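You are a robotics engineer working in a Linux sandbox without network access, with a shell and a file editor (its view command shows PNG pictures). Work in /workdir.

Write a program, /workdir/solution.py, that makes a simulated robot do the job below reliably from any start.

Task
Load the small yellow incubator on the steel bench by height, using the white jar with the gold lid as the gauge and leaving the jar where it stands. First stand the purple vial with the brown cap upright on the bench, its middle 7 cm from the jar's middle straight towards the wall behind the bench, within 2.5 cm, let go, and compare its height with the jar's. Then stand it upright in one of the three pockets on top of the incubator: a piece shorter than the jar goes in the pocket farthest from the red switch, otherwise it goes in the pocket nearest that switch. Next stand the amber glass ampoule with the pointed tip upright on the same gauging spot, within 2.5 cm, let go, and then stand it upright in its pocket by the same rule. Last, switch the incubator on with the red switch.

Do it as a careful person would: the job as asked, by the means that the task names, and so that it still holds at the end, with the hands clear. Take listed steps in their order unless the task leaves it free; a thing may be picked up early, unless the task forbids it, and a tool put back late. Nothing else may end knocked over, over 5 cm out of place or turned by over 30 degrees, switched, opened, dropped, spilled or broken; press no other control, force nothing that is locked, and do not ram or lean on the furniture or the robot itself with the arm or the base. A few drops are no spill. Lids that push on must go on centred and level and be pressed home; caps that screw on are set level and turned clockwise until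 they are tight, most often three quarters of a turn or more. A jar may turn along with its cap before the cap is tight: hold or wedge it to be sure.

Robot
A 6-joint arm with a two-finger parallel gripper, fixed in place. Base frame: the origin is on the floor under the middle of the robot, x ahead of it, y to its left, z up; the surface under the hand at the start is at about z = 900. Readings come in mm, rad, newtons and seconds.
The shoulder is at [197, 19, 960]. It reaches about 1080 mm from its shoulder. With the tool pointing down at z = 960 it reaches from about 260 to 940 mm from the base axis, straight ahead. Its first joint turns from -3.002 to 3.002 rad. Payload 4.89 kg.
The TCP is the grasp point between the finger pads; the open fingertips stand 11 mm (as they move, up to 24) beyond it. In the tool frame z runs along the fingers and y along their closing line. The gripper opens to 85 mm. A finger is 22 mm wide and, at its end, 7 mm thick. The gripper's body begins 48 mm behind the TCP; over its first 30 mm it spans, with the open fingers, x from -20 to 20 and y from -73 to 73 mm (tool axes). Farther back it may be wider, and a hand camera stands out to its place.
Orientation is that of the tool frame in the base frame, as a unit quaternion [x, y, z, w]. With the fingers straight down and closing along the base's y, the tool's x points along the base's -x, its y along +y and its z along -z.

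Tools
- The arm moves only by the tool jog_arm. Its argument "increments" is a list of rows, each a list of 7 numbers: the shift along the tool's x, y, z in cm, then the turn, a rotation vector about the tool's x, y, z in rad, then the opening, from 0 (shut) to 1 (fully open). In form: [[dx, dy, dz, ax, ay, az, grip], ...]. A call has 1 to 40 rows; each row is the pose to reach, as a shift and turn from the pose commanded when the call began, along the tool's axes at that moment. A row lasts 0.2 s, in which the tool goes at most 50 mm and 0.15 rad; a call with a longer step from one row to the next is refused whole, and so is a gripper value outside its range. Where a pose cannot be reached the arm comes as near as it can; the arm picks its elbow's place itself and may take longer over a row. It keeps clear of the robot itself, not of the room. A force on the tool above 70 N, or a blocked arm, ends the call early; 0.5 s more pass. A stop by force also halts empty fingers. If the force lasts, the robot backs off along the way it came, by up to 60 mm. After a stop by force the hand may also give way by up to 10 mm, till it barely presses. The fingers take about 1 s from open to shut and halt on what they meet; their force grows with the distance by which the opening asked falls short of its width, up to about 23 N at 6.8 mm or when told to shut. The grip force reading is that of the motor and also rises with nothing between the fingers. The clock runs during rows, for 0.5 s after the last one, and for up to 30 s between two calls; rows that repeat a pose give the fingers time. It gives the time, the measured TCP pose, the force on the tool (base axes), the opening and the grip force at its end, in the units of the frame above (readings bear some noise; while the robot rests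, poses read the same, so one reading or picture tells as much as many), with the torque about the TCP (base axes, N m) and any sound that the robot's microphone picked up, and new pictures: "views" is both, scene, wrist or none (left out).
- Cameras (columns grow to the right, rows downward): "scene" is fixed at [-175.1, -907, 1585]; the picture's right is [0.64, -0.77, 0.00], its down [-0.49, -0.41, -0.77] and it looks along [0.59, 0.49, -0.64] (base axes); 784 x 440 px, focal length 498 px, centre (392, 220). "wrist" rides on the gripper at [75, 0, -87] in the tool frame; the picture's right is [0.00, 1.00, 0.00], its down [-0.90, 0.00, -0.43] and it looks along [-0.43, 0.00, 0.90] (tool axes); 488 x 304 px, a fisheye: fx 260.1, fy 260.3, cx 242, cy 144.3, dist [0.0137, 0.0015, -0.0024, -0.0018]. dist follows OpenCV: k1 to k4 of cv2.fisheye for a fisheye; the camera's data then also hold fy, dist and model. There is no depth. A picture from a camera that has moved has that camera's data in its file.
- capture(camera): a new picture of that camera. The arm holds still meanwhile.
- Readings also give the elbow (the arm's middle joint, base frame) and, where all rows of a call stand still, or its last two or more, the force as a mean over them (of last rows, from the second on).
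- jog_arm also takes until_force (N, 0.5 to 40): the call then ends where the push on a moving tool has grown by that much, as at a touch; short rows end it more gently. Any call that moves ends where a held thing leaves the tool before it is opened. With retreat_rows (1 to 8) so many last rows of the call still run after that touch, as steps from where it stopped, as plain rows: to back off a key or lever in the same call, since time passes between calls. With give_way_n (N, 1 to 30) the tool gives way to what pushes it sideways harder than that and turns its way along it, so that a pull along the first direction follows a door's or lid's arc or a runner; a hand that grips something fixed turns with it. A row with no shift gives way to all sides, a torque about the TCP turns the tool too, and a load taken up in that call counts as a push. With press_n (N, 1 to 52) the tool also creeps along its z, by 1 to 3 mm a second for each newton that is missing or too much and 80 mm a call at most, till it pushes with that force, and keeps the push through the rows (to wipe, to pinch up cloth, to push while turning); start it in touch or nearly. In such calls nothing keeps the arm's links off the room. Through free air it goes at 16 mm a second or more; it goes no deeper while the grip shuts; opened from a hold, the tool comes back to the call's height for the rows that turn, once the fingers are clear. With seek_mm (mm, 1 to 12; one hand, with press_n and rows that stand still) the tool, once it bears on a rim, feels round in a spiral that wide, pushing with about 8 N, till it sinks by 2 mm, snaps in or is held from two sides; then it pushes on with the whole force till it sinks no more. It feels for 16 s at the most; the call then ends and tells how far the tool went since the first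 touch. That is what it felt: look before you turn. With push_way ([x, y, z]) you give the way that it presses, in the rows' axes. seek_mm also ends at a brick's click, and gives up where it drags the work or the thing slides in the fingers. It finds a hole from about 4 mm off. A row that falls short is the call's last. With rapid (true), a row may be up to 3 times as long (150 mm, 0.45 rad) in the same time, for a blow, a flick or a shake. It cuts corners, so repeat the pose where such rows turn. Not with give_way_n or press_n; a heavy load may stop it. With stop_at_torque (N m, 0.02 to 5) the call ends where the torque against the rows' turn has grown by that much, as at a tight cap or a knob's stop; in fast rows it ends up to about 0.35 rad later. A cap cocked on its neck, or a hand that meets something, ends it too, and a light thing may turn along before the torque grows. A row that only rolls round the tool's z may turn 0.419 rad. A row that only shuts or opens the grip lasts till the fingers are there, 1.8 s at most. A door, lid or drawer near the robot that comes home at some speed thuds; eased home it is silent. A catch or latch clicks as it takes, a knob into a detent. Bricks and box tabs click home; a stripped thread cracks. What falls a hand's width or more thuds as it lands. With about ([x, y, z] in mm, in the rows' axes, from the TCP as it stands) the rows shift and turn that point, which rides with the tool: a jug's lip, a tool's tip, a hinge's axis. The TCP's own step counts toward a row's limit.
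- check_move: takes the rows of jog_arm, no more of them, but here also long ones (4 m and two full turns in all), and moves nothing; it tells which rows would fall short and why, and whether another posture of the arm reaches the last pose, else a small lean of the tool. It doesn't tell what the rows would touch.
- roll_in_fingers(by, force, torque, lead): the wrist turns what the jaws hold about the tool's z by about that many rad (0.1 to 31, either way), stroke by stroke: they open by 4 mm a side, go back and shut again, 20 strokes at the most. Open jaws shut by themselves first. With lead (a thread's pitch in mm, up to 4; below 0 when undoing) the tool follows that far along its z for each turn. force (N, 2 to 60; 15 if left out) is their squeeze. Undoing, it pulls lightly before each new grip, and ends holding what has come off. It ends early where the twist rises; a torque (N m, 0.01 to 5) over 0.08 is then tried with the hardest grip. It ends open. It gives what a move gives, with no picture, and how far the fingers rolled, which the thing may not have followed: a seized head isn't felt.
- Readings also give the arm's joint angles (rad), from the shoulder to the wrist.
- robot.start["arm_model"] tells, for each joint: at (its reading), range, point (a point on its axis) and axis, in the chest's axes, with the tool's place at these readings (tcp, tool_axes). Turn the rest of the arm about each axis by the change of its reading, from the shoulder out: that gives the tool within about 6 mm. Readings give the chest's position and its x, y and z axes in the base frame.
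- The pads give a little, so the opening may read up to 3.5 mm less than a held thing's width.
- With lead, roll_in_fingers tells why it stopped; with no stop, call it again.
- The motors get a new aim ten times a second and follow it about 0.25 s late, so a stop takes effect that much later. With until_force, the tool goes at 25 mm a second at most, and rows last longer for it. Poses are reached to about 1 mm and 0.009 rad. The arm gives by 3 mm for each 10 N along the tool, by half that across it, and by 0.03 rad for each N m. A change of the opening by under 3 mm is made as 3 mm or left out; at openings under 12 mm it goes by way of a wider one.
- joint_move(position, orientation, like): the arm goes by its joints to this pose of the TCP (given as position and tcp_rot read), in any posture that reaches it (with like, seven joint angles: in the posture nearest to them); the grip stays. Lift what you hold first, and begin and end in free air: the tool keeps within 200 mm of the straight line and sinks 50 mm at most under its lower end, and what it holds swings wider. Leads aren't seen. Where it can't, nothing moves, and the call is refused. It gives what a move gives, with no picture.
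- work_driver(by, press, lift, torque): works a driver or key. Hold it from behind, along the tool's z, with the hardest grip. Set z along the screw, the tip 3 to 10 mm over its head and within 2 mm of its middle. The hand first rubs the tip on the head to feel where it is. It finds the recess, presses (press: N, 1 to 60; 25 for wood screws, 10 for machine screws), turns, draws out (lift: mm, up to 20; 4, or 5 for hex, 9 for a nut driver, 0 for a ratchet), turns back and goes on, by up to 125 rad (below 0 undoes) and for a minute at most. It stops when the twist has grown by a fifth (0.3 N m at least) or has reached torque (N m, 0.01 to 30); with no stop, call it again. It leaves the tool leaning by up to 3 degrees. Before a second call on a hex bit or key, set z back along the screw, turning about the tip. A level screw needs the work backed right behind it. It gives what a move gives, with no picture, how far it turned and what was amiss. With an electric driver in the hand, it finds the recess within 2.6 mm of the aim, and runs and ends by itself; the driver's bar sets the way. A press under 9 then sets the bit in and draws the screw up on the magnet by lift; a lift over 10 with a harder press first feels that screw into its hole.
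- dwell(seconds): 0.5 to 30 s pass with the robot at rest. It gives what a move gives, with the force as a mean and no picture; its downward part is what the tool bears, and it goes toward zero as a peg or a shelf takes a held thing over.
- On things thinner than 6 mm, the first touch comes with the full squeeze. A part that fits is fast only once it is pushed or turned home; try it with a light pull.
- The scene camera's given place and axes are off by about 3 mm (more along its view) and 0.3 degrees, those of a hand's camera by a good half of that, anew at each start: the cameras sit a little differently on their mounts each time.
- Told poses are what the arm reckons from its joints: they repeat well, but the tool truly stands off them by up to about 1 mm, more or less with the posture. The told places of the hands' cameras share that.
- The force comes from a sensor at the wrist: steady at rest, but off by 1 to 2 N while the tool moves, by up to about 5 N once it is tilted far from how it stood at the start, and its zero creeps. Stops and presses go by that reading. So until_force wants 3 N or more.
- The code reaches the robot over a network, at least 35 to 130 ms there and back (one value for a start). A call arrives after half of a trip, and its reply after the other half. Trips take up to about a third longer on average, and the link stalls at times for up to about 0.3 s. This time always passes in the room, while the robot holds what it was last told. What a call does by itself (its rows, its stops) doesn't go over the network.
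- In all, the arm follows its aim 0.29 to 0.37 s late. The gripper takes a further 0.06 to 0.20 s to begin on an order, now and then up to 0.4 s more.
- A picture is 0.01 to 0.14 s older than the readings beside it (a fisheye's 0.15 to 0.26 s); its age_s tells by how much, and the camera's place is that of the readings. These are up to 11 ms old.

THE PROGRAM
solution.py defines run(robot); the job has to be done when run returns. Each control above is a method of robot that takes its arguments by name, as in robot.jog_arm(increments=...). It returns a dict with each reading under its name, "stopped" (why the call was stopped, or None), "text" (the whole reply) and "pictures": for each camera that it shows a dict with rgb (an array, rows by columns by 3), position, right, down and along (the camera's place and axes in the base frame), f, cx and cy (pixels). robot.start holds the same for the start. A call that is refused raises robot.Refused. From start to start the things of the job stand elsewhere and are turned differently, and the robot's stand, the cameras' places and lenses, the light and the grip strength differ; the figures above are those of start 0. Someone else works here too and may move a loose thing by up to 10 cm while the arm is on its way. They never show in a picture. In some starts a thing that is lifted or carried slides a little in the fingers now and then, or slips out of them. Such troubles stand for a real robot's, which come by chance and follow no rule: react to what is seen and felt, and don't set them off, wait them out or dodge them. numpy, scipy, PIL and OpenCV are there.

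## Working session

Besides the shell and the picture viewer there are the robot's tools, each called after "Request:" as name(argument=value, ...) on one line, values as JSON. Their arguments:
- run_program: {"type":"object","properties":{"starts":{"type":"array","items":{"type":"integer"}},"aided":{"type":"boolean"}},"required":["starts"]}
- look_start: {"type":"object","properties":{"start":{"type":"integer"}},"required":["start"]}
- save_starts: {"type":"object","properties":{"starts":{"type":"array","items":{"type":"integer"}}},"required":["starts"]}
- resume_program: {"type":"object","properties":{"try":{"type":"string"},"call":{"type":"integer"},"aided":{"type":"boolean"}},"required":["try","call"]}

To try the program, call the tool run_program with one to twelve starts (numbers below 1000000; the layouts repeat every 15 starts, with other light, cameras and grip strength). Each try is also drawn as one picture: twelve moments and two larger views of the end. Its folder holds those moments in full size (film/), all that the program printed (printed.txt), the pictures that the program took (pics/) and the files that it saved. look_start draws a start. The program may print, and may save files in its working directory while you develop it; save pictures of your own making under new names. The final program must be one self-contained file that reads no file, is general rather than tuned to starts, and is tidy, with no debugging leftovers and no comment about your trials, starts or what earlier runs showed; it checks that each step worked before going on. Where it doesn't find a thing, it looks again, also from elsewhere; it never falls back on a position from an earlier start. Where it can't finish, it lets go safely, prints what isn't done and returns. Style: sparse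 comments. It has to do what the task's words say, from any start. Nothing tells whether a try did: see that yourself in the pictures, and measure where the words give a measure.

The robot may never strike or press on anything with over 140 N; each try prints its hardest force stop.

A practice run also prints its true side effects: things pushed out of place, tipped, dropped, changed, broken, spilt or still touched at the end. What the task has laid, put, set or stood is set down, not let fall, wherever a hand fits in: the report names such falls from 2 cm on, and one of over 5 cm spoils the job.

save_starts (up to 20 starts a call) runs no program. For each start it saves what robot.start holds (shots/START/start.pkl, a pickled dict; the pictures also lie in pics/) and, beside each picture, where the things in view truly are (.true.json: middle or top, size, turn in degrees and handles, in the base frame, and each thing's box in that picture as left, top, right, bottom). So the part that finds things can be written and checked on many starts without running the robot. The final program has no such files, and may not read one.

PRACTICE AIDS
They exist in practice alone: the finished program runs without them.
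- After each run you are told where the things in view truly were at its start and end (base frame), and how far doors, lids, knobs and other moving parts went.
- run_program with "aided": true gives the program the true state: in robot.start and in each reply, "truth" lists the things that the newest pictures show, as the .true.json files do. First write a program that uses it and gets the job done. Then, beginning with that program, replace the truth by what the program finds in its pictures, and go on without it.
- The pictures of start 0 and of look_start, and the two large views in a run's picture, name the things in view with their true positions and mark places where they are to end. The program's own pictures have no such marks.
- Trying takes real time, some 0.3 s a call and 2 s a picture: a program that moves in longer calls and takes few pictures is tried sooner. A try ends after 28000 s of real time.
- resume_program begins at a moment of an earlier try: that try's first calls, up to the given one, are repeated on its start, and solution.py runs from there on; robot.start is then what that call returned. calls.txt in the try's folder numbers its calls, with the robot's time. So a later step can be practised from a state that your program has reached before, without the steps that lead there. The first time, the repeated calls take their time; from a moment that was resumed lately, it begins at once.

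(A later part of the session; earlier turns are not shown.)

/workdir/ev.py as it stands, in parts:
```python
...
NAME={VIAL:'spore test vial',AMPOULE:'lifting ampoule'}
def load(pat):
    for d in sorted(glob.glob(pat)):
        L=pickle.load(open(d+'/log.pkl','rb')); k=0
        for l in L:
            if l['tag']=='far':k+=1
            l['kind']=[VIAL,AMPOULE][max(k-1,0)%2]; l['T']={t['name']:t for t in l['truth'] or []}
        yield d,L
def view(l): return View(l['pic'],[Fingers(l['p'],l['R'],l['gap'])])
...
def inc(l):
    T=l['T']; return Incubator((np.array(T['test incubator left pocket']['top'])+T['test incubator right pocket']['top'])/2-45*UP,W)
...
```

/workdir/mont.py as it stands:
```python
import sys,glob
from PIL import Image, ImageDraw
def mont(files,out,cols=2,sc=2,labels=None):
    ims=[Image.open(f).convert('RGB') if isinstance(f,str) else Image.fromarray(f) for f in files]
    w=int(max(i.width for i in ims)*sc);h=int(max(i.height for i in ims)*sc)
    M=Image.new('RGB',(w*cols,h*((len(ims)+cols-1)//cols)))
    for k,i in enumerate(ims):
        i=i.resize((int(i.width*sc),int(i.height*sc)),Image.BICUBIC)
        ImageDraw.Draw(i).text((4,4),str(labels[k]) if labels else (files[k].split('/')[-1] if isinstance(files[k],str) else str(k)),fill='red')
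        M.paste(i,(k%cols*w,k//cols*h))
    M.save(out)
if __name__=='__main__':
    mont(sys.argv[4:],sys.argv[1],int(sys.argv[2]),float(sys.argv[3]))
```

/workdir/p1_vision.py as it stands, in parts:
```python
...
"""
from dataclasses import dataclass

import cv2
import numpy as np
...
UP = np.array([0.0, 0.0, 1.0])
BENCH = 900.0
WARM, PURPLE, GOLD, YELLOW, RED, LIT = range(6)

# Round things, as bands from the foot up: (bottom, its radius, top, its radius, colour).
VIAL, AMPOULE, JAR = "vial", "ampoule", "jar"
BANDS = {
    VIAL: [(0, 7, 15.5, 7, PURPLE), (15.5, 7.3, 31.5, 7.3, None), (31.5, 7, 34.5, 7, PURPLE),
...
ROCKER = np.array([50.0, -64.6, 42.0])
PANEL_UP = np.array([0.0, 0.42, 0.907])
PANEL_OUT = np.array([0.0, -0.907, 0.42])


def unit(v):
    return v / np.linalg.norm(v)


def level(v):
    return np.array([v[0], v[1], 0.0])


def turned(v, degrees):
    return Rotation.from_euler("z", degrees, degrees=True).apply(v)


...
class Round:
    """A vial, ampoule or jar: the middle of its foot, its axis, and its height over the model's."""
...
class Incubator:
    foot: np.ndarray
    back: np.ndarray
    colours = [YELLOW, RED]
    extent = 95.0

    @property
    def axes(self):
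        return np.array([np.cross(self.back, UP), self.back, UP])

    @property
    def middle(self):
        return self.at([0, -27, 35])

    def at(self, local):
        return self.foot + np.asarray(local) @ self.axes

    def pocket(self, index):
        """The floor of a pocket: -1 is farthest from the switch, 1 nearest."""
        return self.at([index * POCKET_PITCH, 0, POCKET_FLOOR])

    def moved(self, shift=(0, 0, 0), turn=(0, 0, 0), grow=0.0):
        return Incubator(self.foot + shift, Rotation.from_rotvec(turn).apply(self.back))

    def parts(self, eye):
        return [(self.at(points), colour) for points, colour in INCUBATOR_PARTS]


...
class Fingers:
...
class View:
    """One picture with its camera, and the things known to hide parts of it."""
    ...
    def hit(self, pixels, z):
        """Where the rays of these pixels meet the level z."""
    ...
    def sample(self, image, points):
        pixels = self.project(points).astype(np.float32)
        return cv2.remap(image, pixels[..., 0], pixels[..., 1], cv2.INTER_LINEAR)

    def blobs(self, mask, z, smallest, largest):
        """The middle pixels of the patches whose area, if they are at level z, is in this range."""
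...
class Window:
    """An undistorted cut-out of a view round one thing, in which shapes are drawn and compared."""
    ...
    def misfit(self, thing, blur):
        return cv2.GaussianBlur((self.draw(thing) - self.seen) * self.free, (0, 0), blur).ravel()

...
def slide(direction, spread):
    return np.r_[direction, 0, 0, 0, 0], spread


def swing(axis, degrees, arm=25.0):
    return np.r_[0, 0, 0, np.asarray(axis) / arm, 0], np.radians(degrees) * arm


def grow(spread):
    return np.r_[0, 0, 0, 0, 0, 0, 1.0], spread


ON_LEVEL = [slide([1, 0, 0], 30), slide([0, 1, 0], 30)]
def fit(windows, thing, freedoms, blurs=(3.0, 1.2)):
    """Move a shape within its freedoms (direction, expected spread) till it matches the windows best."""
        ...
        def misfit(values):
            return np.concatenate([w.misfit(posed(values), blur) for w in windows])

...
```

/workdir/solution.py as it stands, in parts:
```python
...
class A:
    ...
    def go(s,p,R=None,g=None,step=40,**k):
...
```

View /workdir/v/a.png

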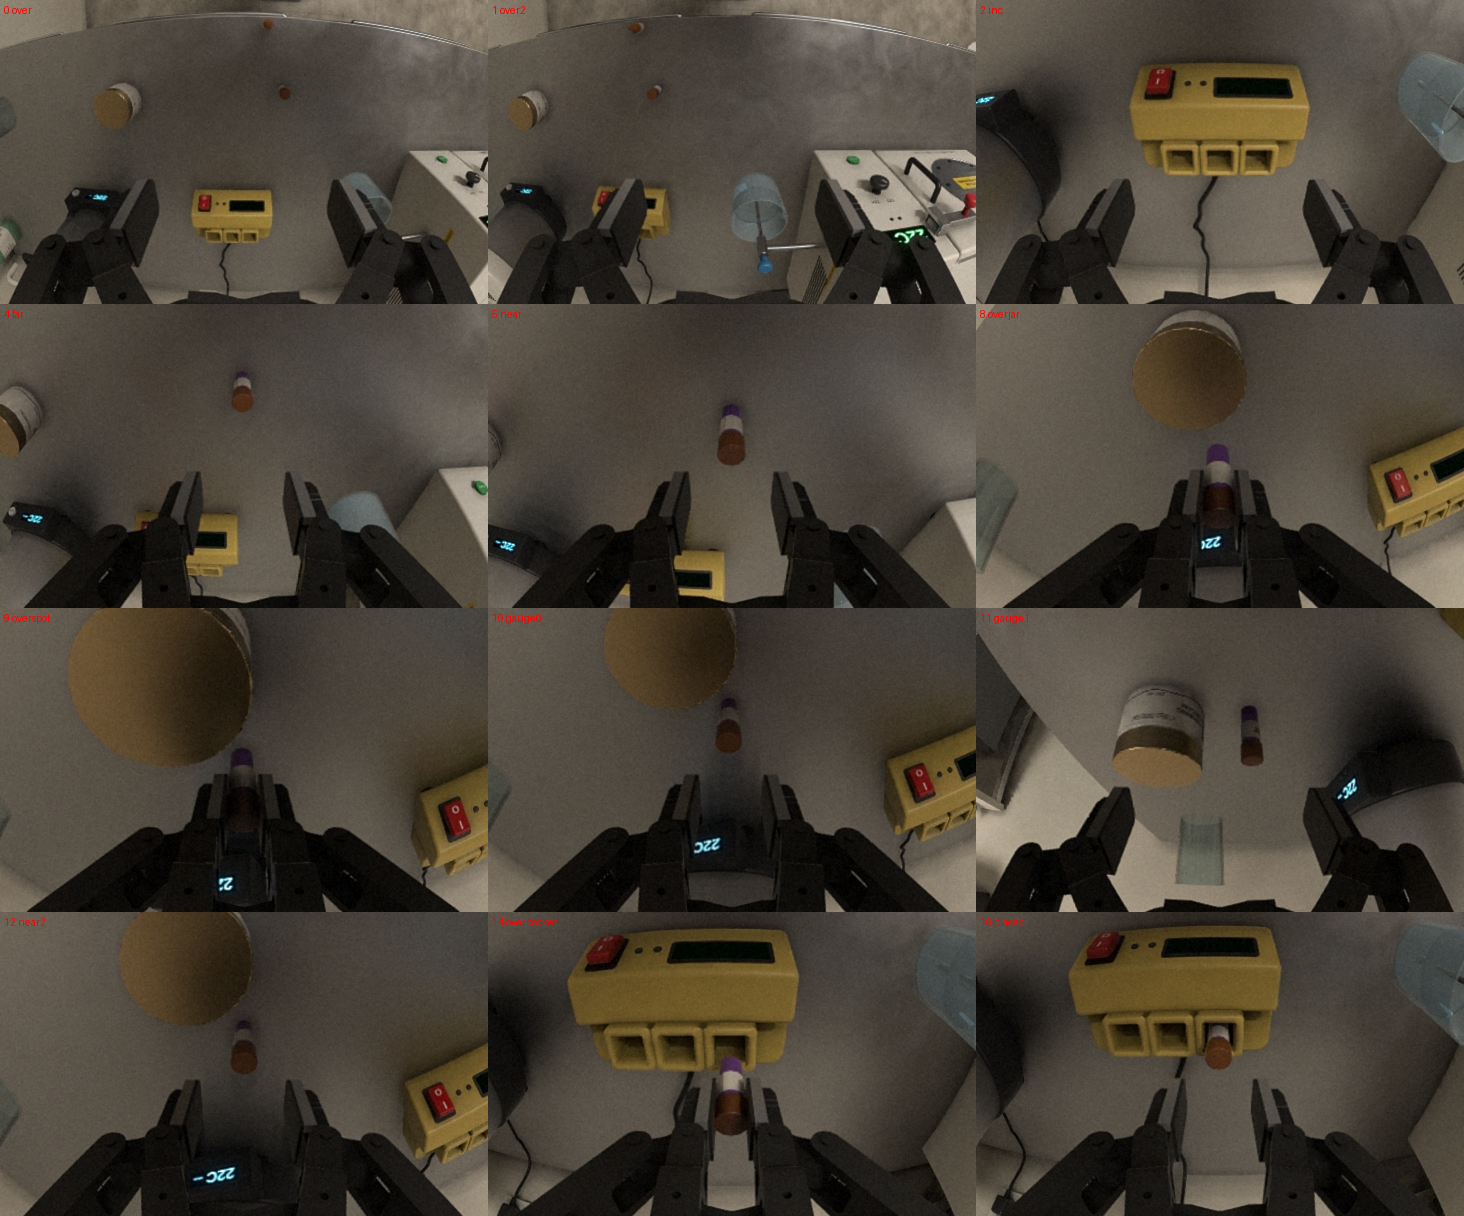

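```bash
cd /workdir && python - <<'E'
s=open('p1_vision.py').read()
s=s.replace('''VIAL, AMPOULE, JAR = "vial", "ampoule", "jar"
''','')
s=s.replace('''WARM, PURPLE, GOLD, YELLOW, RED, LIT = range(6)
''','''VIAL, AMPOULE, JAR, INCUBATOR = "vial", "ampoule", "jar", "incubator"
WARM, PURPLE, GOLD, YELLOW, RED, LIT = range(6)
''')
s=s.replace('''    back: np.ndarray
    colours = [YELLOW, RED]''','''    back: np.ndarray
    kind = INCUBATOR
    colours = [YELLOW, RED]''')
s+='''

def freedoms_at_rest(thing):
    if thing.kind == INCUBATOR:
        return ON_LEVEL + [swing(UP, 20, 70)]
    return ON_LEVEL if thing.upright else ON_LEVEL + [swing(UP, 30)]


def guesses(view, kind):
    """Rough poses on the bench, in one group for each patch of the kind's colour."""
    headings = [turned([1, 0, 0], angle) for angle in range(0, 360, 20)]
    if kind == INCUBATOR:
        for pixel in view.blobs(view.maps[..., YELLOW] > 0.5, BENCH + 45, 1500, 30000)[:4]:
            yield [Incubator(view.hit(pixel, BENCH + 45) - 45 * UP + 25 * back, back) for back in headings]
    elif kind == JAR:
        for pixel in view.blobs(view.maps[..., GOLD] > 0.5, BENCH + 52, 900, 7000)[:4]:
            yield [Round(JAR, view.hit(pixel, BENCH + 52) - 52 * UP, UP)]
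    else:
        for pixel in view.blobs(view.maps[..., WARM] > 0.5, BENCH + 35, 70, 900)[:10]:
            yield [Round(piece, view.hit(pixel, BENCH + z) - axis * patch, axis)
                   for piece, patch in ((VIAL, 41), (AMPOULE, 35))
                   for axis, z in [(UP, patch)] + [(heading, 8) for heading in headings]]


def recognise(view, kind):
    """The best fitting thing for each patch, with its match, the best first."""
    found = []
    for group in guesses(view, kind):
        window = Window(view, group[0], 35)
        ranked = sorted(group, key=lambda guess: np.square(window.misfit(guess, 3.0)).sum())
        tried = ranked[:3] + [guess for guess in ranked[3:] if guess.kind != INCUBATOR and guess.upright]
        found.append(max((fit([window], guess, freedoms_at_rest(guess)) for guess in tried), key=lambda f: f[1]))
    return sorted(found, key=lambda f: -f[1])
'''
open('p1_vision.py','w').write(s)
E
cat > ev2.py <<'E'
from ev import *
import json
np.set_printoptions(precision=1,suppress=True,linewidth=170)
def d(t): return (t.kind[:3]+('' if t.kind==INCUBATOR or t.upright else 'L'))
if sys.argv[1]=='scene':
  for n in range(20):
    s=pickle.load(open(f'shots/{n}/start.pkl','rb')); T={t['name']:t for t in json.load(open(f'shots/{n}/pics/000_scene.true.json'))['things']}
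    v=View(s['pictures']['scene']); t0=time.time(); r=recognise(v,INCUBATOR); c=np.array(T['test incubator']['centre'])
    print(n,[(np.round(t.at([0,-24,33])-c)[:2],round(np.degrees(np.arctan2(t.back@U,t.back@W))),round(m,2)) for t,m in r],round(time.time()-t0,1))
else:
  for dd,L in load(sys.argv[2]):
    for l in L:
      if l['tag'] in sys.argv[3].split(','):
        v=view(l); t0=time.time(); r=recognise(v,sys.argv[1]); out=[]
        for t,m in r:
            nm=NAME.get(t.kind,{JAR:'jar of firming cream',INCUBATOR:'test incubator'}.get(t.kind)); e=np.linalg.norm((t.middle-l['T'][nm]['centre'])[:2]) if nm in l['T'] else -1
            out.append(f'{d(t)} {m:.2f} e{e:.0f}')
        print(dd[5:],l['tag'],l['kind'][:3],out,round(time.time()-t0,1))
E
python ev2.py scene; python ev2.py vial 'runs/00[35]_*' over,over2,far,near2; python ev2.py jar 'runs/00[35]_*' over,over2;python ev2.py incubator 'runs/00[35]_*' over
```

```text
0 [(array([-2.,  7.]), 0, 0.86), (array([468., 433.]), 79, 0.18)] 1.0
003_start0 over via ['amp 0.71 e206', 'amp 0.61 e1', 'amp 0.29 e433'] 0.4
003_start0 over2 via ['amp 0.80 e214', 'amp 0.76 e2', 'ampL 0.55 e464'] 0.3
003_start0 far via ['via 0.85 e2', 'amp 0.77 e0', 'viaL 0.00 e365'] 0.3
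003_start0 near2 via ['via 0.82 e2'] 0.1
003_start0 far amp ['amp 0.86 e2', 'viaL 0.58 e296', 'ampL 0.24 e511'] 0.5
003_start0 near2 amp ['amp 0.84 e2'] 0.2
005_start1 over via ['amp 0.83 e123', 'amp 0.81 e3', 'ampL 0.27 e213'] 0.4
005_start1 over2 via ['amp 0.78 e3', 'via 0.77 e3', 'ampL 0.45 e207'] 0.4
005_start1 far via ['via 0.83 e3', 'amp 0.82 e2'] 0.2
005_start1 near2 via ['via 0.78 e3', 'ampL 0.12 e227'] 0.3
005_start1 far amp ['amp 0.80 e3', 'ampL 0.24 e224', 'via 0.00 e114'] 0.3
005_start1 near2 amp ['amp 0.77 e3', 'ampL 0.24 e239'] 0.4
005_start10 over via ['amp 0.79 e48', 'amp 0.77 e1', 'ampL 0.27 e307'] 0.4
005_start10 over2 via ['amp 0.84 e51', 'amp 0.83 e1', 'amp 0.20 e290'] 0.3
005_start10 far via ['via 0.85 e1', 'amp 0.84 e1'] 0.3
005_start10 near2 via ['via 0.80 e1', 'ampL 0.19 e307'] 0.4
005_start10 far amp ['amp 0.86 e1', 'viaL 0.00 e141'] 0.2
005_start10 near2 amp ['amp 0.79 e0', 'ampL 0.18 e268'] 0.5
005_start2 over via ['amp 0.76 e3', 'via 0.63 e1', 'amp 0.29 e211'] 0.4
005_start2 over2 via ['amp 0.83 e144', 'amp 0.81 e5', 'amp 0.39 e214'] 0.3
005_start2 far via ['via 0.86 e2', 'amp 0.84 e5', 'viaL 0.35 e436'] 0.5
005_start2 near2 via ['via 0.82 e1', 'ampL 0.15 e237'] 0.3
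005_start2 far amp ['amp 0.84 e3', 'viaL 0.61 e204', 'ampL 0.31 e257'] 0.4
005_start2 near2 amp ['amp 0.79 e2', 'amp 0.20 e186'] 0.4
005_start3 over via ['amp 0.78 e1', 'via 0.66 e1', 'via 0.18 e325'] 0.4
005_start3 over2 via ['amp 0.83 e0', 'amp 0.81 e84', 'ampL 0.26 e284', 'ampL 0.22 e807'] 0.5
005_start3 far via ['via 0.85 e0', 'amp 0.84 e0', 'viaL 0.15 e412'] 0.5
005_start3 near2 via ['via 0.80 e0', 'ampL 0.13 e264'] 0.3
005_start3 far amp ['amp 0.85 e1', 'ampL 0.15 e345'] 0.3
005_start3 near2 amp ['amp 0.79 e0', 'ampL 0.26 e228', 'ampL 0.18 e260'] 0.6
005_start5 over via ['amp 0.83 e109', 'amp 0.77 e1', 'amp 0.28 e326'] 0.4
005_start5 over2 via ['amp 0.77 e1', 'amp 0.74 e106', 'ampL 0.39 e359'] 0.3
005_start5 far via ['via 0.83 e1'] 0.1
005_start5 near2 via ['via 0.76 e0', 'ampL 0.19 e377'] 0.4
005_start5 far amp ['amp 0.83 e1', 'ampL 0.49 e636'] 0.3
005_start5 near2 amp ['amp 0.76 e0', 'amp 0.13 e199'] 0.4
005_start6 over via ['amp 0.76 e4', 'via 0.69 e1', 'amp 0.24 e319'] 0.4
005_start6 over2 via ['amp 0.82 e229', 'amp 0.74 e6', 'amp 0.56 e323'] 0.3
005_start6 far via ['via 0.87 e3', 'viaL 0.84 e270', 'viaL 0.31 e455'] 0.5
005_start6 near2 via ['via 0.86 e3', 'ampL 0.18 e380'] 0.4
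005_start6 far amp ['amp 0.85 e3', 'viaL 0.54 e295', 'viaL 0.25 e106'] 0.4
005_start6 near2 amp ['amp 0.83 e3', 'ampL 0.23 e231', 'ampL 0.17 e233'] 0.5
003_start0 over via ['jar 0.93 e5', 'jar 0.00 e831'] 0.0
003_start0 over2 via ['jar 0.91 e-1', 'jar 0.63 e-1', 'jar 0.55 e-1', 'jar 0.35 e-1'] 0.1
005_start1 over via ['jar 0.92 e3', 'jar 0.14 e827'] 0.0
005_start1 over2 via ['jar 0.92 e-1', 'jar 0.62 e-1', 'jar 0.53 e-1', 'jar 0.13 e-1'] 0.1
005_start10 over via ['jar 0.91 e2', 'jar 0.00 e836'] 0.0
005_start10 over2 via ['jar 0.90 e-1', 'jar 0.63 e-1', 'jar 0.53 e-1', 'jar 0.16 e-1'] 0.1
005_start2 over via ['jar 0.92 e5', 'jar 0.00 e835'] 0.0
005_start2 over2 via ['jar 0.91 e-1', 'jar 0.62 e-1', 'jar 0.54 e-1', 'jar 0.22 e-1'] 0.1
005_start3 over via ['jar 0.93 e1', 'jar 0.00 e462', 'jar 0.00 e827'] 0.0
005_start3 over2 via ['jar 0.92 e-1', 'jar 0.62 e-1', 'jar 0.54 e-1', 'jar 0.09 e-1'] 0.1
005_start5 over via ['jar 0.92 e2', 'jar 0.00 e825'] 0.0
005_start5 over2 via ['jar 0.90 e-1', 'jar 0.62 e-1', 'jar 0.55 e-1', 'jar 0.23 e-1'] 0.1
005_start6 over via ['jar 0.93 e7', 'jar 0.00 e824'] 0.0
005_start6 over2 via ['jar 0.93 e-1', 'jar 0.63 e-1', 'jar 0.55 e-1', 'jar 0.07 e-1'] 0.1
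003_start0 over via ['inc 0.91 e5'] 0.3
005_start1 over via ['inc 0.91 e7'] 0.3
005_start10 over via ['inc 0.91 e3'] 0.3
005_start2 over via ['inc 0.90 e6'] 0.3
005_start3 over via ['inc 0.91 e5'] 0.3
005_start5 over via ['inc 0.91 e6'] 0.3
005_start6 over via ['inc 0.92 e10'] 0.3Traceback (most recent call last):
  File "/workdir/ev2.py", line 8, in <module>
    v=View(s['pictures']['scene']); t0=time.time(); r=recognise(v,INCUBATOR); c=np.array(T['test incubator']['centre'])
                                                                                         ~^^^^^^^^^^^^^^^^^^
KeyError: 'test incubator'
```

```bash
cd /workdir && python - <<'E'
s=open('ev2.py').read()
s=s.replace("c=np.array(T['test incubator']['centre'])","ch=np.array(s['chest position']); c=np.array(T['test incubator']['centre']) if 'test incubator' in T else np.array([0,0,0])")
open('ev2.py','w').write(s)
E
python ev2.py scene
```

```text
0 [(array([-2.,  7.]), 0, 0.86), (array([468., 433.]), 79, 0.18)] 0.8
1 [(array([ 366., -656.]), 1, 0.91)] 0.3
2 [(array([ 403., -700.]), 0, 0.92)] 0.3
3 [(array([ 403., -703.]), 1, 0.88)] 0.3
4 [(array([-2.,  5.]), 0, 0.86), (array([511., 330.]), -48, 0.15)] 1.0
5 [(array([ 364., -666.]), 1, 0.93)] 0.3
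6 [(array([ 408., -770.]), 0, 0.86), (array([ 837., -427.]), 146, 0.1)] 0.8
7 [(array([ 2., -3.]), 0, 0.87), (array([636., 635.]), -25, 0.15)] 1.0
8 [(array([ 3., -1.]), 0, 0.9), (array([438., 384.]), 76, 0.15)] 0.8
9 [(array([ 397., -693.]), 1, 0.93)] 0.3
10 [(array([-2., -1.]), 0, 0.94)] 0.3
11 [(array([ 366., -672.]), 1, 0.88)] 0.3
12 [(array([-12.,  -3.]), 0, 0.87), (array([657., 378.]), -33, 0.19)] 1.0
13 [(array([ 406., -694.]), 0, 0.89), (array([ 845., -295.]), 78, 0.16)] 0.8
14 [(array([ 438., -672.]), 0, 0.87), (array([ 856., -248.]), 84, 0.16)] 0.9
15 [(array([ 2., -4.]), 1, 0.89)] 0.3
16 [(array([ 371., -662.]), 0, 0.88), (array([ 824., -282.]), 149, 0.12)] 0.9
17 [(array([ 394., -700.]), 0, 0.88), (array([ 863., -268.]), 80, 0.19)] 1.0
18 [(array([ 3., -0.]), 0, 0.8), (array([481., 510.]), -94, 0.21)] 1.0
19 [(array([ 432., -732.]), 0, 0.91)] 0.3
```

```bash
cd /workdir && cat > p2_job.py <<'E'


def wall_direction(view, incubator):
    """The bench's front edge is the longest straight line before the incubator; the wall lies across it."""
    grey = np.log(cv2.GaussianBlur(view.rgb.astype(np.float32).mean(axis=2), (0, 0), 1.0) + 8)
    ahead, aside = np.mgrid[-560:-150:2.0, -450:450:6.0]

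    def edge(direction):
        points = incubator.foot + ahead[..., None] * direction + aside[..., None] * np.cross(direction, UP)
        shown = view.sample(np.ones_like(grey), points) > 0.999
        steps = np.diff(view.sample(grey, points), axis=0) * (shown[1:] & shown[:-1])
        profile = np.abs(np.clip(steps, -0.15, 0.15).mean(axis=1))
        return profile.max(), direction, ahead[profile.argmax(), 0]

    strength, direction, front = max((edge(turned(incubator.back, a)) for a in range(-40, 41)), key=lambda e: e[0])
    return (direction, front) if strength > 0.03 else None


# ---------------------------------------------------------------- moving

class Trouble(Exception):
    """A step didn't work out."""


def hand_axes(facing, lean):
    """Fingers that point down, and by `lean` degrees along `facing`, and that close across it."""
    sin, cos = np.sin(np.radians(lean)), np.cos(np.radians(lean))
    x, z = -facing * cos - UP * sin, facing * sin - UP * cos
    return np.column_stack([x, np.cross(z, x), z])


def tips_at(point, axes, back=0.0):
    """The pose that has the fingertips at a point, or so far short of it."""
    return point - axes[:, 2] * (FINGERTIP + back), axes


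class Arm:
    def __init__(self, robot):
        self.robot, self.reading, self.opening = robot, robot.start, 1.0

    @property
    def position(self):
        return np.array(self.reading["position"], float)

    @property
    def axes(self):
        return Rotation.from_quat(self.reading["tcp_rot"]).as_matrix()

    @property
    def gap(self):
        return self.reading["finger_gap"]

    def jog(self, shift, turn=np.zeros(3), step=40.0, **options):
        """Shift and turn, in the base's axes; tells why the move was cut short, if it was."""
        count = min(int(max(np.linalg.norm(shift) / step, np.linalg.norm(turn) / 0.13)) + 1, 38)
        whole = np.r_[shift @ self.axes / 10, turn @ self.axes]
        rows = [[*(whole * min(k, count) / count).tolist(), self.opening] for k in range(1, count + 3)]
        self.reading = self.robot.jog_arm(increments=rows, **options)
        return self.reading["stopped"]

    def towards(self, position, axes, **options):
        return self.jog(position - self.position, Rotation.from_matrix(axes @ self.axes.T).as_rotvec(), **options)

    def move(self, position, axes, **options):
        stopped = self.towards(position, axes, **options)
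        if stopped or np.linalg.norm(position - self.position) > 5:
            raise Trouble(stopped or "a pose is out of reach")

    def grip(self, opening):
        self.opening = opening
        self.jog(np.zeros(3))

    def rise(self, height):
        """Bring the fingertips up to at least this height over the bench."""
        missing = BENCH + height - (self.position + self.axes[:, 2] * FINGERTIP)[2]
        if missing > 3:
            self.jog(UP * missing, step=25)


# ---------------------------------------------------------------- the job

def apart(a, b):
    return np.linalg.norm(level(a - b))


class Job:
    def __init__(self, robot):
        self.robot, self.arm = robot, Arm(robot)
        self.places, self.leads, self.held = {}, [], None
        self.wall, self.front = None, None

    # ---- looking

    def look(self):
        hiding = [Fingers(self.arm.position, self.arm.axes, self.arm.gap)]
        if self.held:
            hiding.append(self.in_hand())
        return View(self.robot.capture(camera="wrist")["pictures"]["wrist"], hiding)

    def in_hand(self):
        return Round(self.held.kind, self.arm.position + self.arm.axes @ self.held.foot, self.arm.axes @ self.held.axis)

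    def lookouts(self):
        """Views of the bench from above everything on it."""
        incubator = self.places[INCUBATOR]
        for aside, ahead in LOOKOUTS:
            self.arm.rise(HIGH)
            self.arm.towards(*tips_at(incubator.at([aside, ahead, HIGH]), hand_axes(incubator.back, 0)))
            yield self.look()

    def sweep(self):
        """Views of all that is in front of and beside the robot."""
        self.arm.rise(HIGH)
        start = self.arm.position
        for angle in (0, 30, 60, 90, 60, 30, 0, -30, -60):
            place = turned(start, angle * -np.sign(start[1]))
            self.arm.towards(place, hand_axes(unit(level(place)), 10))
            yield self.look()

    def search(self, kind, views):
        """Find the jar or the incubator in the first of these views that shows it."""
        for view in views:
            for thing, match in recognise(view, kind)[:1]:
                if match > 0.72:
                    self.places[kind] = thing
                    return view
        raise Trouble(f"the {kind} isn't to be seen")

    def stays(self, view, kind):
        """Note where the jar or the incubator is now, and tell whether that is where it was."""
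        old = self.places[kind]
        self.places[kind], match = fit([Window(view, old)], old, freedoms_at_rest(old))
        if match < 0.72:
            self.places[kind] = old
            self.search(kind, chain([view], self.lookouts()))
            return False
        return apart(self.places[kind].foot, old.foot) < 10

    def survey(self):
        def scene():
            yield View(self.robot.capture(camera="scene")["pictures"]["scene"])

        self.search(INCUBATOR, chain(scene(), self.sweep()))
        for view in self.lookouts():
            self.leads += self.pieces_in(view)
            self.stays(view, INCUBATOR)
            edge = wall_direction(view, self.places[INCUBATOR])
            if edge:
                self.wall = edge[0]
                self.front = self.places[INCUBATOR].foot @ self.wall + edge[1]
                self.search(JAR, chain([view], self.lookouts()))
                return
        raise Trouble("the bench's edge isn't to be seen")

    def pieces_in(self, view):
        return [piece for piece, match in recognise(view, VIAL) if match > 0.5]

    # ---- pieces

    def discs(self, kind):
        """Circles (middle, radius) round the other things on the bench."""
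        incubator = self.places[INCUBATOR]
        circles = [(incubator.at([x, -24, 0]), 55) for x in (-40, 0, 40)]
        return circles + [(thing.middle, thing.radius if thing.upright else thing.extent)
                          for name, thing in self.places.items() if name not in (kind, INCUBATOR)]

    def best_facing(self, kind, place):
        """Face the wall, or turn as little as it takes to keep hand and sight clear of the neighbours."""
        def worth(angle):
            facing = turned(self.wall, angle)
            room, hidden = 12.0, 0.0
            for middle, radius in self.discs(kind):
                ahead, aside = (middle - place) @ facing, abs((middle - place) @ np.cross(facing, UP))
                room = min(room, np.hypot(max(ahead - 12, -24 - ahead, 0), max(aside - 40, 0)) - radius)
                if -radius - 50 < ahead < 0:
                    hidden += max(radius - aside, 0)
            return 2 * room - 0.5 * hidden - 0.2 * abs(angle + 1)

        return turned(self.wall, max(range(-60, 61, 5), key=worth))

    def travel(self, position, axes):
        """Go there by way of the bench's front half, since tall things stand at the back."""
        lane = self.front + 150
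        way = position - self.arm.position
        if abs(way @ np.cross(self.wall, UP)) > 220:
            for point in (self.arm.position, position):
                if point @ self.wall > lane + 40:
                    self.arm.move(point - self.wall * (point @ self.wall - lane), axes)
        self.arm.move(position, axes)

    def look_at(self, lead, distance):
        place = level(lead.middle) + UP * BENCH
        self.arm.opening = OPEN
        self.arm.rise(min(distance, 130) - 10)
        self.travel(*tips_at(place, hand_axes(self.best_facing(lead.kind, place), 15), distance))
        return self.pieces_in(self.look())

    def find_piece(self, kind):
        """Look closely at one likely patch after the other till the piece is among them."""
        leads = [(self.places[kind], True)] if kind in self.places else []
        leads += [(lead, False) for lead in sorted(self.leads, key=lambda lead: lead.kind != kind)]
        lookouts, ruled_out = self.lookouts(), []
        for _ in range(24):
            leads = [(lead, sure) for lead, sure in leads if self.within_reach(lead)
                     and all(apart(lead.middle, place) > 15 for place in ruled_out)]
            if not leads:
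                view = next(lookouts, None)
                if view is None:
                    break
                leads = [(lead, False) for lead in self.pieces_in(view)]
                continue
            lead, sure = leads.pop(0)
            seen = self.look_at(lead, 130 if sure else HIGH + 10)
            there = [piece for piece in seen if apart(piece.middle, lead.middle) < 20]
            if there and not sure:
                leads.insert(0, (there[0], True))
                continue
            if there:
                self.places[there[0].kind] = there[0]
                for other in seen:
                    if other.kind != there[0].kind and apart(other.middle, lead.middle) < 120:
                        self.places[other.kind] = other
                if there[0].kind == kind:
                    return there[0]
            ruled_out.append(lead.middle)
            leads = [(piece, False) for piece in sorted(seen, key=lambda piece: piece.kind != kind)] + leads
        raise Trouble(f"the {kind} isn't to be seen")

    def within_reach(self, piece):
        incubator = self.places[INCUBATOR]
        return (self.front - 20 < piece.middle @ self.wall < incubator.foot @ self.wall + 80
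                and apart(piece.middle, incubator.middle) < 650 and apart(piece.middle, incubator.middle) > 70)

    def confirm(self, piece, tolerance):
        """A piece's place in a new picture; it must be about where it was."""
        seen, match = fit([Window(self.look(), piece)], piece, freedoms_at_rest(piece))
        if match < 0.5 or apart(seen.middle, piece.middle) > tolerance:
            raise Trouble(f"the {piece.kind} isn't where it was")
        self.places[piece.kind] = seen
        return seen

    def pick(self, kind, lean, height):
        piece = self.find_piece(kind)
        if not piece.upright:
            raise Trouble("lying")
        axes = hand_axes(self.best_facing(kind, piece.foot), lean)
        self.arm.move(*tips_at(piece.foot + UP * height, axes, 55))
        piece = self.confirm(piece, 8)
        self.arm.move(*tips_at(piece.foot + UP * height, axes), step=5, until_force=6)
        piece = self.confirm(piece, 5)
        self.arm.grip(0)
        if not 10 < self.arm.gap < 20:
            raise Trouble(f"the fingers missed the {kind}")
        self.held = Round(kind, (piece.foot - self.arm.position) @ self.arm.axes, piece.axis @ self.arm.axes)
        self.check_hold()
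        self.arm.move(self.arm.position + UP * CARRY, axes, step=20)
        self.check_hold()

    def check_hold(self):
        """See how the piece sits in the fingers now."""
        view, piece, axes = self.look(), self.in_hand(), self.arm.axes
        seen, match = fit([Window(view, piece, hiding=[])], piece, [slide(axes[:, 1], 3), slide(piece.axis, 6)])
        trace("hold", np.round((seen.foot - piece.foot) @ axes, 1), round(match, 2))
        if self.arm.gap < 3 or match < 0.4:
            raise Trouble(f"the {piece.kind} isn't in the fingers")
        self.held = Round(piece.kind, (seen.foot - self.arm.position) @ axes, seen.axis @ axes)
        return view

    def standing_pose(self, foot, facing):
        """The pose in which the held piece is upright with its foot there."""
        axes = hand_axes(facing, np.degrees(np.arctan2(-self.held.axis[0], -self.held.axis[2])))
        return foot - axes @ self.held.foot, axes

    def lower(self, foot, facing):
        """Lower the held piece till it stands, and let go."""
        if not self.arm.towards(*self.standing_pose(foot - 6 * UP, facing), step=2, until_force=3):
            raise Trouble(f"the {self.held.kind} met nothing to stand on")
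        self.check_hold()
        piece = self.in_hand()
        trace("lower", np.round(piece.foot - foot, 1))
        if piece.foot[2] > foot[2] + 7:
            raise Trouble(f"the {piece.kind} was held up on its way down")
        self.places[piece.kind], self.held = Round(piece.kind, np.r_[piece.foot[:2], foot[2]], UP), None
        self.arm.grip(RELEASE)
        self.arm.move(self.arm.position - self.arm.axes[:, 2] * 60, self.arm.axes, step=15)

    @property
    def spot(self):
        return self.places[JAR].foot + self.wall * GAUGE_DISTANCE

    def stand_on_spot(self):
        facing = turned(self.wall, -25)
        for _ in range(4):
            self.travel(*self.standing_pose(self.spot - 30 * self.wall + UP * CARRY, facing))
            if self.stays(self.check_hold(), JAR):
                break
        else:
            raise Trouble("the jar doesn't stay in its place")
        self.arm.move(*self.standing_pose(self.spot + UP * CARRY, facing))
        self.arm.move(*self.standing_pose(self.spot + UP * 15, facing), step=15)
        self.check_hold()
        self.lower(self.spot, facing)

    def gauge(self, kind):
        """Stand a piece beside the jar and tell whether it is the shorter of the two."""
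        self.pick(kind, 15, GRIP_HEIGHT[kind][0])
        self.stand_on_spot()
        views = [self.look()]
        sideways = np.cross(self.wall, UP)
        self.arm.rise(85)
        self.arm.opening = 1.0
        self.arm.move(*tips_at(self.spot - 25 * self.wall - 40 * sideways + 85 * UP, hand_axes(sideways, 35)))
        views.append(self.look())
        measured = []
        for thing in (self.places[kind], self.places[JAR]):
            thing, match = fit([Window(view, thing) for view in views], thing, ON_LEVEL + [grow(15)])
            trace("gauge", thing.kind, round(thing.height, 1), round(match, 2))
            if match < 0.5:
                raise Trouble(f"the {thing.kind} isn't standing where it should")
            self.places[thing.kind] = Round(thing.kind, thing.foot, UP)
            measured.append(thing.height)
        if apart(self.places[kind].foot, self.spot) > 15:
            raise Trouble(f"the {kind} is off the gauging spot")
        print(f"The {kind} measures {measured[0]:.0f} mm, the jar {measured[1]:.0f} mm.")
        return measured[0] < measured[1] - SAME_HEIGHT

    def load(self, kind, pocket):
        self.pick(kind, 8, GRIP_HEIGHT[kind][1])
        for _ in range(4):
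            incubator = self.places[INCUBATOR]
            self.arm.move(*self.standing_pose(incubator.pocket(pocket) + UP * 36, incubator.back))
            if self.stays(self.check_hold(), INCUBATOR):
                break
        else:
            raise Trouble("the incubator doesn't stay in its place")
        incubator = self.places[INCUBATOR]
        self.arm.move(*self.standing_pose(incubator.pocket(pocket) + UP * 28, incubator.back), step=5)
        self.lower(incubator.pocket(pocket), incubator.back)
        if not self.seated(self.look(), kind, pocket):
            raise Trouble(f"the {kind} isn't standing in its pocket")

    def seated(self, view, kind, pocket):
        floor = self.places[INCUBATOR].pocket(pocket)
        piece = Round(kind, floor, UP)
        piece, match = fit([Window(view, piece)], piece, ON_LEVEL)
        trace("seated", kind, np.round(piece.foot - floor, 1), round(match, 2))
        return match > 0.45 and apart(piece.foot, floor) < 8

    # ---- the switch

    def look_at_incubator(self):
        for _ in range(4):
            incubator = self.places[INCUBATOR]
            self.arm.opening = 1.0
            self.arm.move(*tips_at(incubator.at([0, -40, 135]), hand_axes(incubator.back, 8)))
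            view = self.look()
            if self.stays(view, INCUBATOR):
                return view
        raise Trouble("the incubator doesn't stay in its place")

    def is_on(self, view):
        up, x = np.mgrid[-1:13:0.5, -105:-50:0.5]
        points = ROCKER + x[..., None] * [1, 0, 0] + up[..., None] * PANEL_UP - 1.8 * PANEL_OUT
        display = view.sample(view.rgb.astype(np.float32), self.places[INCUBATOR].at(points))
        share = np.mean(display[..., 1] > 1.2 * display[..., 0] + 40)
        trace("display", round(share, 3))
        return share > 0.03

    def switch_on(self):
        if self.is_on(self.look_at_incubator()):
            return
        incubator = self.places[INCUBATOR]
        axes = hand_axes(incubator.back, 45)
        edge = incubator.at(ROCKER + [0, -1.1, 15.4]) + 5 * axes[:, 0]
        self.arm.grip(0)
        self.arm.move(*tips_at(edge + 40 * UP, axes, 50))
        self.arm.move(*tips_at(edge, axes, 50))
        if not self.stays(self.look(), INCUBATOR):
            raise Trouble("the incubator was moved")
        self.arm.move(*tips_at(edge, axes, 5), step=10)
        resting = np.array(self.arm.reading["contact_force"])
        for _ in range(16):
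            self.arm.jog(axes[:, 2] * 1.5)
            push = (resting - self.arm.reading["contact_force"]) @ axes[:, 2]
            if "click" in self.arm.reading["text"] or push > 25:
                break
        self.arm.jog(-axes[:, 2] * 60 + UP * 20, step=20)
        if not self.is_on(self.look_at_incubator()):
            raise Trouble("the display is still dark")

    # ---- all of it

    def attempt(self, step, *arguments):
        for tries_left in range(4, -1, -1):
            try:
                return step(*arguments)
            except (Trouble, self.robot.Refused) as trouble:
                print(f"Setback: {str(trouble)[:160]}")
                self.recover()
                if not tries_left:
                    raise

    def recover(self):
        if self.held and self.arm.gap > 3:
            self.arm.rise(110)
            self.stand_on_spot()
        self.held = None
        self.arm.grip(OPEN)
        self.arm.rise(130)

    def do(self):
        self.attempt(self.survey)
        for kind in (VIAL, AMPOULE):
            pocket = -1 if self.attempt(self.gauge, kind) else 1
            self.attempt(self.load, kind, pocket)
            self.arm.rise(130)
        self.attempt(self.switch_on)


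def run(robot):
    try:
        Job(robot).do()
    except Trouble as trouble:
        print("Not done:", trouble)
E
python - <<'E'
s=open('/workdir/p1_vision.py').read()
s=s.replace('from dataclasses import dataclass\n','from dataclasses import dataclass\nfrom itertools import chain\n')
s=s.replace('''PANEL_OUT = np.array([0.0, -0.907, 0.42])
''','''PANEL_OUT = np.array([0.0, -0.907, 0.42])

GAUGE_DISTANCE = 70.0
SAME_HEIGHT = 4.0
FINGERTIP = 23.5
OPEN, RELEASE = 0.5, 0.39
CARRY, HIGH = 78.0, 320.0
GRIP_HEIGHT = {VIAL: (26, 27), AMPOULE: (15, 22)}
LOOKOUTS = [(-20, -290), (-200, -290), (160, -290), (-20, -400), (-20, -150), (-380, -330), (340, -330)]
''')
open('/workdir/p1_vision.py','w').write(s)
E
cat > dev_tail.py <<'E'


# ==== development wrapper
import pickle as _pk, sys as _sys, traceback as _tb
_LOG, _TXT = [], []
_NM = ('spore test vial', 'lifting ampoule', 'jar of firming cream', 'test incubator')


def trace(*a):
    _TXT.append('   ' + ' '.join(map(str, a)))


def _who():
    f, names = _sys._getframe(2), []
    while f:
        if 'self' in f.f_locals and type(f.f_locals['self']).__name__ == 'Job':
            names.append(f.f_code.co_name)
        f = f.f_back
    return '/'.join(n for n in names[::-1] if n not in ('do', 'attempt', 'look'))


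class _Spy:
    def __init__(s, r):
        s.r, s.start, s.Refused, s.last, s.n = r, r.start, r.Refused, r.start, 0

    def jog_arm(s, **k):
        s.n += 1
        s.last = r = s.r.jog_arm(**k)
        heard = [l for l in r['text'].split('\n') if 'heard' in l]
        _TXT.append(f"c{s.n} t{r['time']:.0f} {_who()} {r['position']} F{r['contact_force']} gap {r['finger_gap']} {r['grasp_force']} {(r['stopped'] or '')[:150]} {heard or ''}")
        return r

    def capture(s, camera):
        s.n += 1
        r = s.r.capture(camera=camera)
        tr = r.get('truth') or []
        _LOG.append(dict(tag=_who(), pic=r['pictures'][camera], p=np.array(s.last['position']), call=s.n,
                         R=Rotation.from_quat(s.last['tcp_rot']).as_matrix(), truth=tr, gap=s.last['finger_gap']))
        _TXT.append(f"c{s.n} pic{len(_LOG) - 1} {_who()} " + ' '.join(
            f"{t['name'][-7:]}{t['centre']}/{t.get('tilt')}" for t in tr if t['name'] in _NM))
        return r

    def __getattr__(s, n):
        s.n += 1
        return getattr(s.r, n)


_run, _print = run, print


def print(*a):
    _TXT.append('>>> ' + ' '.join(map(str, a)))


def run(robot):
    try:
        _run(_Spy(robot))
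    except Exception:
        _TXT.append('>>> ' + _tb.format_exc())
    _pk.dump(_LOG, open('log.pkl', 'wb'))
    open('trace.txt', 'w').write('\n'.join(_TXT) + '\n')
    _print('\n'.join(t[:200] for t in _TXT if t.startswith('>>>')))
E
cat > build.sh <<'E'
cd /workdir
if [ "$1" = final ]; then cat p1_vision.py p2_job.py | grep -v '^ *trace(' > solution.py; else cat p1_vision.py p2_job.py dev_tail.py > solution.py; fi
python -c "import solution" && wc -l solution.py
E
sh build.sh
cat > ev3.py <<'E'
from ev import *
import solution as S
for dd,L in load('runs/00[35]_*'):
    for l in L:
        if l['tag'] in('over','over2'):
            t=inc(L[0]); t.back=turned(t.back,17.); t0=time.time(); r=S.wall_direction(view(l),t); print(dd,l['tag'],r and (round(np.degrees(np.arcsin(r[0]@U)),1),r[1]),round(time.time()-t0,1))
E
python ev3.py
```

```text
871 solution.py
runs/003_start0 over (np.float64(-1.0), np.float64(-386.0)) 0.3
runs/003_start0 over2 (np.float64(-1.0), np.float64(-388.0)) 0.3
runs/005_start1 over (np.float64(0.0), np.float64(-386.0)) 0.3
runs/005_start1 over2 (np.float64(0.0), np.float64(-386.0)) 0.3
runs/005_start10 over (np.float64(-1.0), np.float64(-384.0)) 0.3
runs/005_start10 over2 (np.float64(-1.0), np.float64(-388.0)) 0.3
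runs/005_start2 over (np.float64(-1.0), np.float64(-386.0)) 0.3
runs/005_start2 over2 (np.float64(-1.0), np.float64(-390.0)) 0.3
runs/005_start3 over (np.float64(0.0), np.float64(-382.0)) 0.3
runs/005_start3 over2 (np.float64(-1.0), np.float64(-386.0)) 0.3
runs/005_start5 over (np.float64(-1.0), np.float64(-386.0)) 0.3
runs/005_start5 over2 (np.float64(0.0), np.float64(-388.0)) 0.3
runs/005_start6 over (np.float64(-1.0), np.float64(-388.0)) 0.3
runs/005_start6 over2 (np.float64(-1.0), np.float64(-392.0)) 0.3
```

Request:
run_program(starts=[7,8], aided=true)

```text
start 7: the program ran to its end; ended at 40 s after 31 calls; force stops 0; side effects: spore vial is still touched; picture: runs/006_start7/film.png
truly, at the start (base frame, mm): spore test vial middle [319.0, -414.0, 924.0], turned 53.0 degrees; sterilizing bench top top [523.0, -226.0, 900.0], turned -135.0 degrees; test incubator left pocket top [441.0, -690.0, 945.0], turned -135.0 degrees; lifting ampoule middle [435.0, -400.0, 928.0], turned -113.0 degrees; test incubator right pocket top [393.0, -738.0, 945.0], turned -135.0 degrees; test incubator power switch middle [335.0, -703.0, 942.0], turned to -7.0 degrees (shut -7.0, open 7.0); steam sterilizer dip tube middle [552.0, -495.0, 1034.0], slid to -0.0 (shut 0.0, open 110.0); steam sterilizer program dial middle [584.0, -301.0, 1050.0], turned to 0.0 degrees (shut 0.0, open 60.0); steam sterilizer door bolt middle [652.0, -235.0, 1135.0], slid to 0.0 (shut 0.0, open 30.0); steam sterilizer start button middle [592.0, -309.0, 960.0], slid to -0.0 (shut 0.0, open 3.0); sterilizer feed cup middle [552.0, -495.0, 945.0], turned 135.0 degrees; test incubator middle [401.0, -698.0, 933.0], turned -135.0 degrees; steam sterilizer middle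 [789.0, -371.0, 1045.0], turned -135.0 degrees
truly, at the end (base frame, mm): spore test vial middle [155.0, -721.0, 924.0], turned 28.0 degrees; sterilizing bench top top [523.0, -226.0, 900.0], turned -135.0 degrees; test incubator left pocket top [441.0, -690.0, 945.0], turned -135.0 degrees; lifting ampoule middle [435.0, -400.0, 928.0], turned -113.0 degrees; test incubator right pocket top [393.0, -738.0, 945.0], turned -135.0 degrees; test incubator power switch middle [335.0, -703.0, 942.0], turned to -7.0 degrees (shut -7.0, open 7.0); lid of the jar of firming cream middle [106.0, -672.0, 948.0], turned 135.0 degrees; jar of firming cream middle [106.0, -672.0, 925.0], turned 135.0 degrees; water still start button middle [133.0, -908.0, 935.0], slid to -0.0 (shut 0.0, open 3.0); sterilizing bench fourth stack top drawer middle [232.0, -636.0, 744.0], slid to 0.0 (shut 0.0, open 359.0); water still middle [230.0, -951.0, 1005.0], turned -135.0 degrees; test incubator middle [401.0, -698.0, 933.0], turned -135.0 degrees; water still lid middle [231.0, -956.0, 1140.0], turned to -0.0 degrees (shut 0.0, open 100.0); glass beaker middle [-127.0, -919.0, 965.0], turned 135.0 degrees; test incubator cord middle [529.0, -852.0, 920.0]; sterilizing bench fourth stack second drawer middle [232.0, -636.0, 554.0], slid to -0.0 (shut 0.0, open 359.0)
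truly, parts that move: test incubator power switch turns from -7 (shut) to 7 (open) degrees: -7 at the start, -7 to -7 on the way, -7 at the end; steam sterilizer dip tube slides from 0 (shut) to 110 (open) mm: -0 at the start, -0 to -0 on the way, -0 at the end; steam sterilizer program dial turns from 0 (shut) to 60 (open) degrees: 0 at the start, 0 to 0 on the way, 0 at the end; steam sterilizer door bolt slides from 0 (shut) to 30 (open) mm: 0 at the start, 0 to 0 on the way, 0 at the end; steam sterilizer start button slides from 0 (shut) to 3 (open) mm: -0 at the start, -0 to -0 on the way, -0 at the end; sterilizing bench fourth stack top drawer slides from 0 (shut) to 359 (open) mm: 0 at the start, 0 to 0 on the way, 0 at the end; sterilizing bench third stack top drawer slides from 0 (shut) to 359 (open) mm: 0 at the start, 0 to 0 on the way, 0 at the end; water still start button slides from 0 (shut) to 3 (open) mm: -0 at the start, -0 to -0 on the way, -0 at the end
>>> Setback: the vial isn't in the fingers
>>> Not done: the vial isn't in the fingers

start 8: the program ran to its end; ended at 35 s after 29 calls; force stops 0; side effects: spore vial is still touched; picture: runs/006_start8/film.png
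truly, at the start (base frame, mm): spore test vial middle [328.0, -348.0, 924.0], turned 68.0 degrees; sterilizing bench top top [523.0, -156.0, 900.0], turned -135.0 degrees; test incubator left pocket top [441.0, -619.0, 945.0], turned -135.0 degrees; lifting ampoule middle [383.0, -192.0, 928.0], turned -43.0 degrees; test incubator right pocket top [393.0, -668.0, 945.0], turned -135.0 degrees; test incubator power switch middle [335.0, -632.0, 942.0], turned to -7.0 degrees (shut -7.0, open 7.0); steam sterilizer dip tube middle [552.0, -424.0, 1034.0], slid to -0.0 (shut 0.0, open 110.0); steam sterilizer program dial middle [584.0, -230.0, 1050.0], turned to 0.0 degrees (shut 0.0, open 60.0); steam sterilizer door bolt middle [652.0, -164.0, 1135.0], slid to 0.0 (shut 0.0, open 30.0); steam sterilizer start button middle [592.0, -238.0, 960.0], slid to -0.0 (shut 0.0, open 3.0); sterilizer feed cup middle [552.0, -424.0, 945.0], turned 135.0 degrees; test incubator middle [401.0, -628.0, 933.0], turned -135.0 degrees
truly, at the end (base frame, mm): spore test vial middle [156.0, -651.0, 939.0], turned 43.0 degrees; sterilizing bench top top [523.0, -156.0, 900.0], turned -135.0 degrees; test incubator left pocket top [441.0, -619.0, 945.0], turned -135.0 degrees; lifting ampoule middle [383.0, -192.0, 928.0], turned -43.0 degrees; test incubator right pocket top [393.0, -668.0, 945.0], turned -135.0 degrees; test incubator power switch middle [335.0, -632.0, 942.0], turned to -7.0 degrees (shut -7.0, open 7.0); lid of the jar of firming cream middle [106.0, -601.0, 948.0], turned 135.0 degrees; jar of firming cream middle [106.0, -601.0, 925.0], turned 135.0 degrees; water still middle [230.0, -880.0, 1005.0], turned -135.0 degrees; sterilizing bench fourth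 stack top drawer middle [232.0, -565.0, 744.0], slid to 0.0 (shut 0.0, open 359.0); test incubator middle [401.0, -628.0, 933.0], turned -135.0 degrees; water still lid middle [231.0, -885.0, 1140.0], turned to -0.0 degrees (shut 0.0, open 100.0); glass beaker middle [-127.0, -849.0, 965.0], turned 135.0 degrees; test incubator cord middle [529.0, -782.0, 920.0]
truly, parts that move: test incubator power switch turns from -7 (shut) to 7 (open) degrees: -7 at the start, -7 to -7 on the way, -7 at the end; steam sterilizer dip tube slides from 0 (shut) to 110 (open) mm: -0 at the start, -0 to -0 on the way, -0 at the end; steam sterilizer program dial turns from 0 (shut) to 60 (open) degrees: 0 at the start, 0 to 0 on the way, 0 at the end; steam sterilizer door bolt slides from 0 (shut) to 30 (open) mm: 0 at the start, 0 to 0 on the way, 0 at the end; steam sterilizer start button slides from 0 (shut) to 3 (open) mm: -0 at the start, -0 to -0 on the way, -0 at the end; sterilizing bench fourth stack top drawer slides from 0 (shut) to 359 (open) mm: 0 at the start, 0 to 0 on the way, 0 at the end; sterilizing bench third stack top drawer slides from 0 (shut) to 359 (open) mm: 0 at the start, 0 to 0 on the way, 0 at the end; water still start button slides from 0 (shut) to 3 (open) mm: -0 at the start, -0 to -0 on the way, -0 at the end
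>>> Setback: the vial isn't in the fingers
>>> Not done: the vial isn't in the fingers
```

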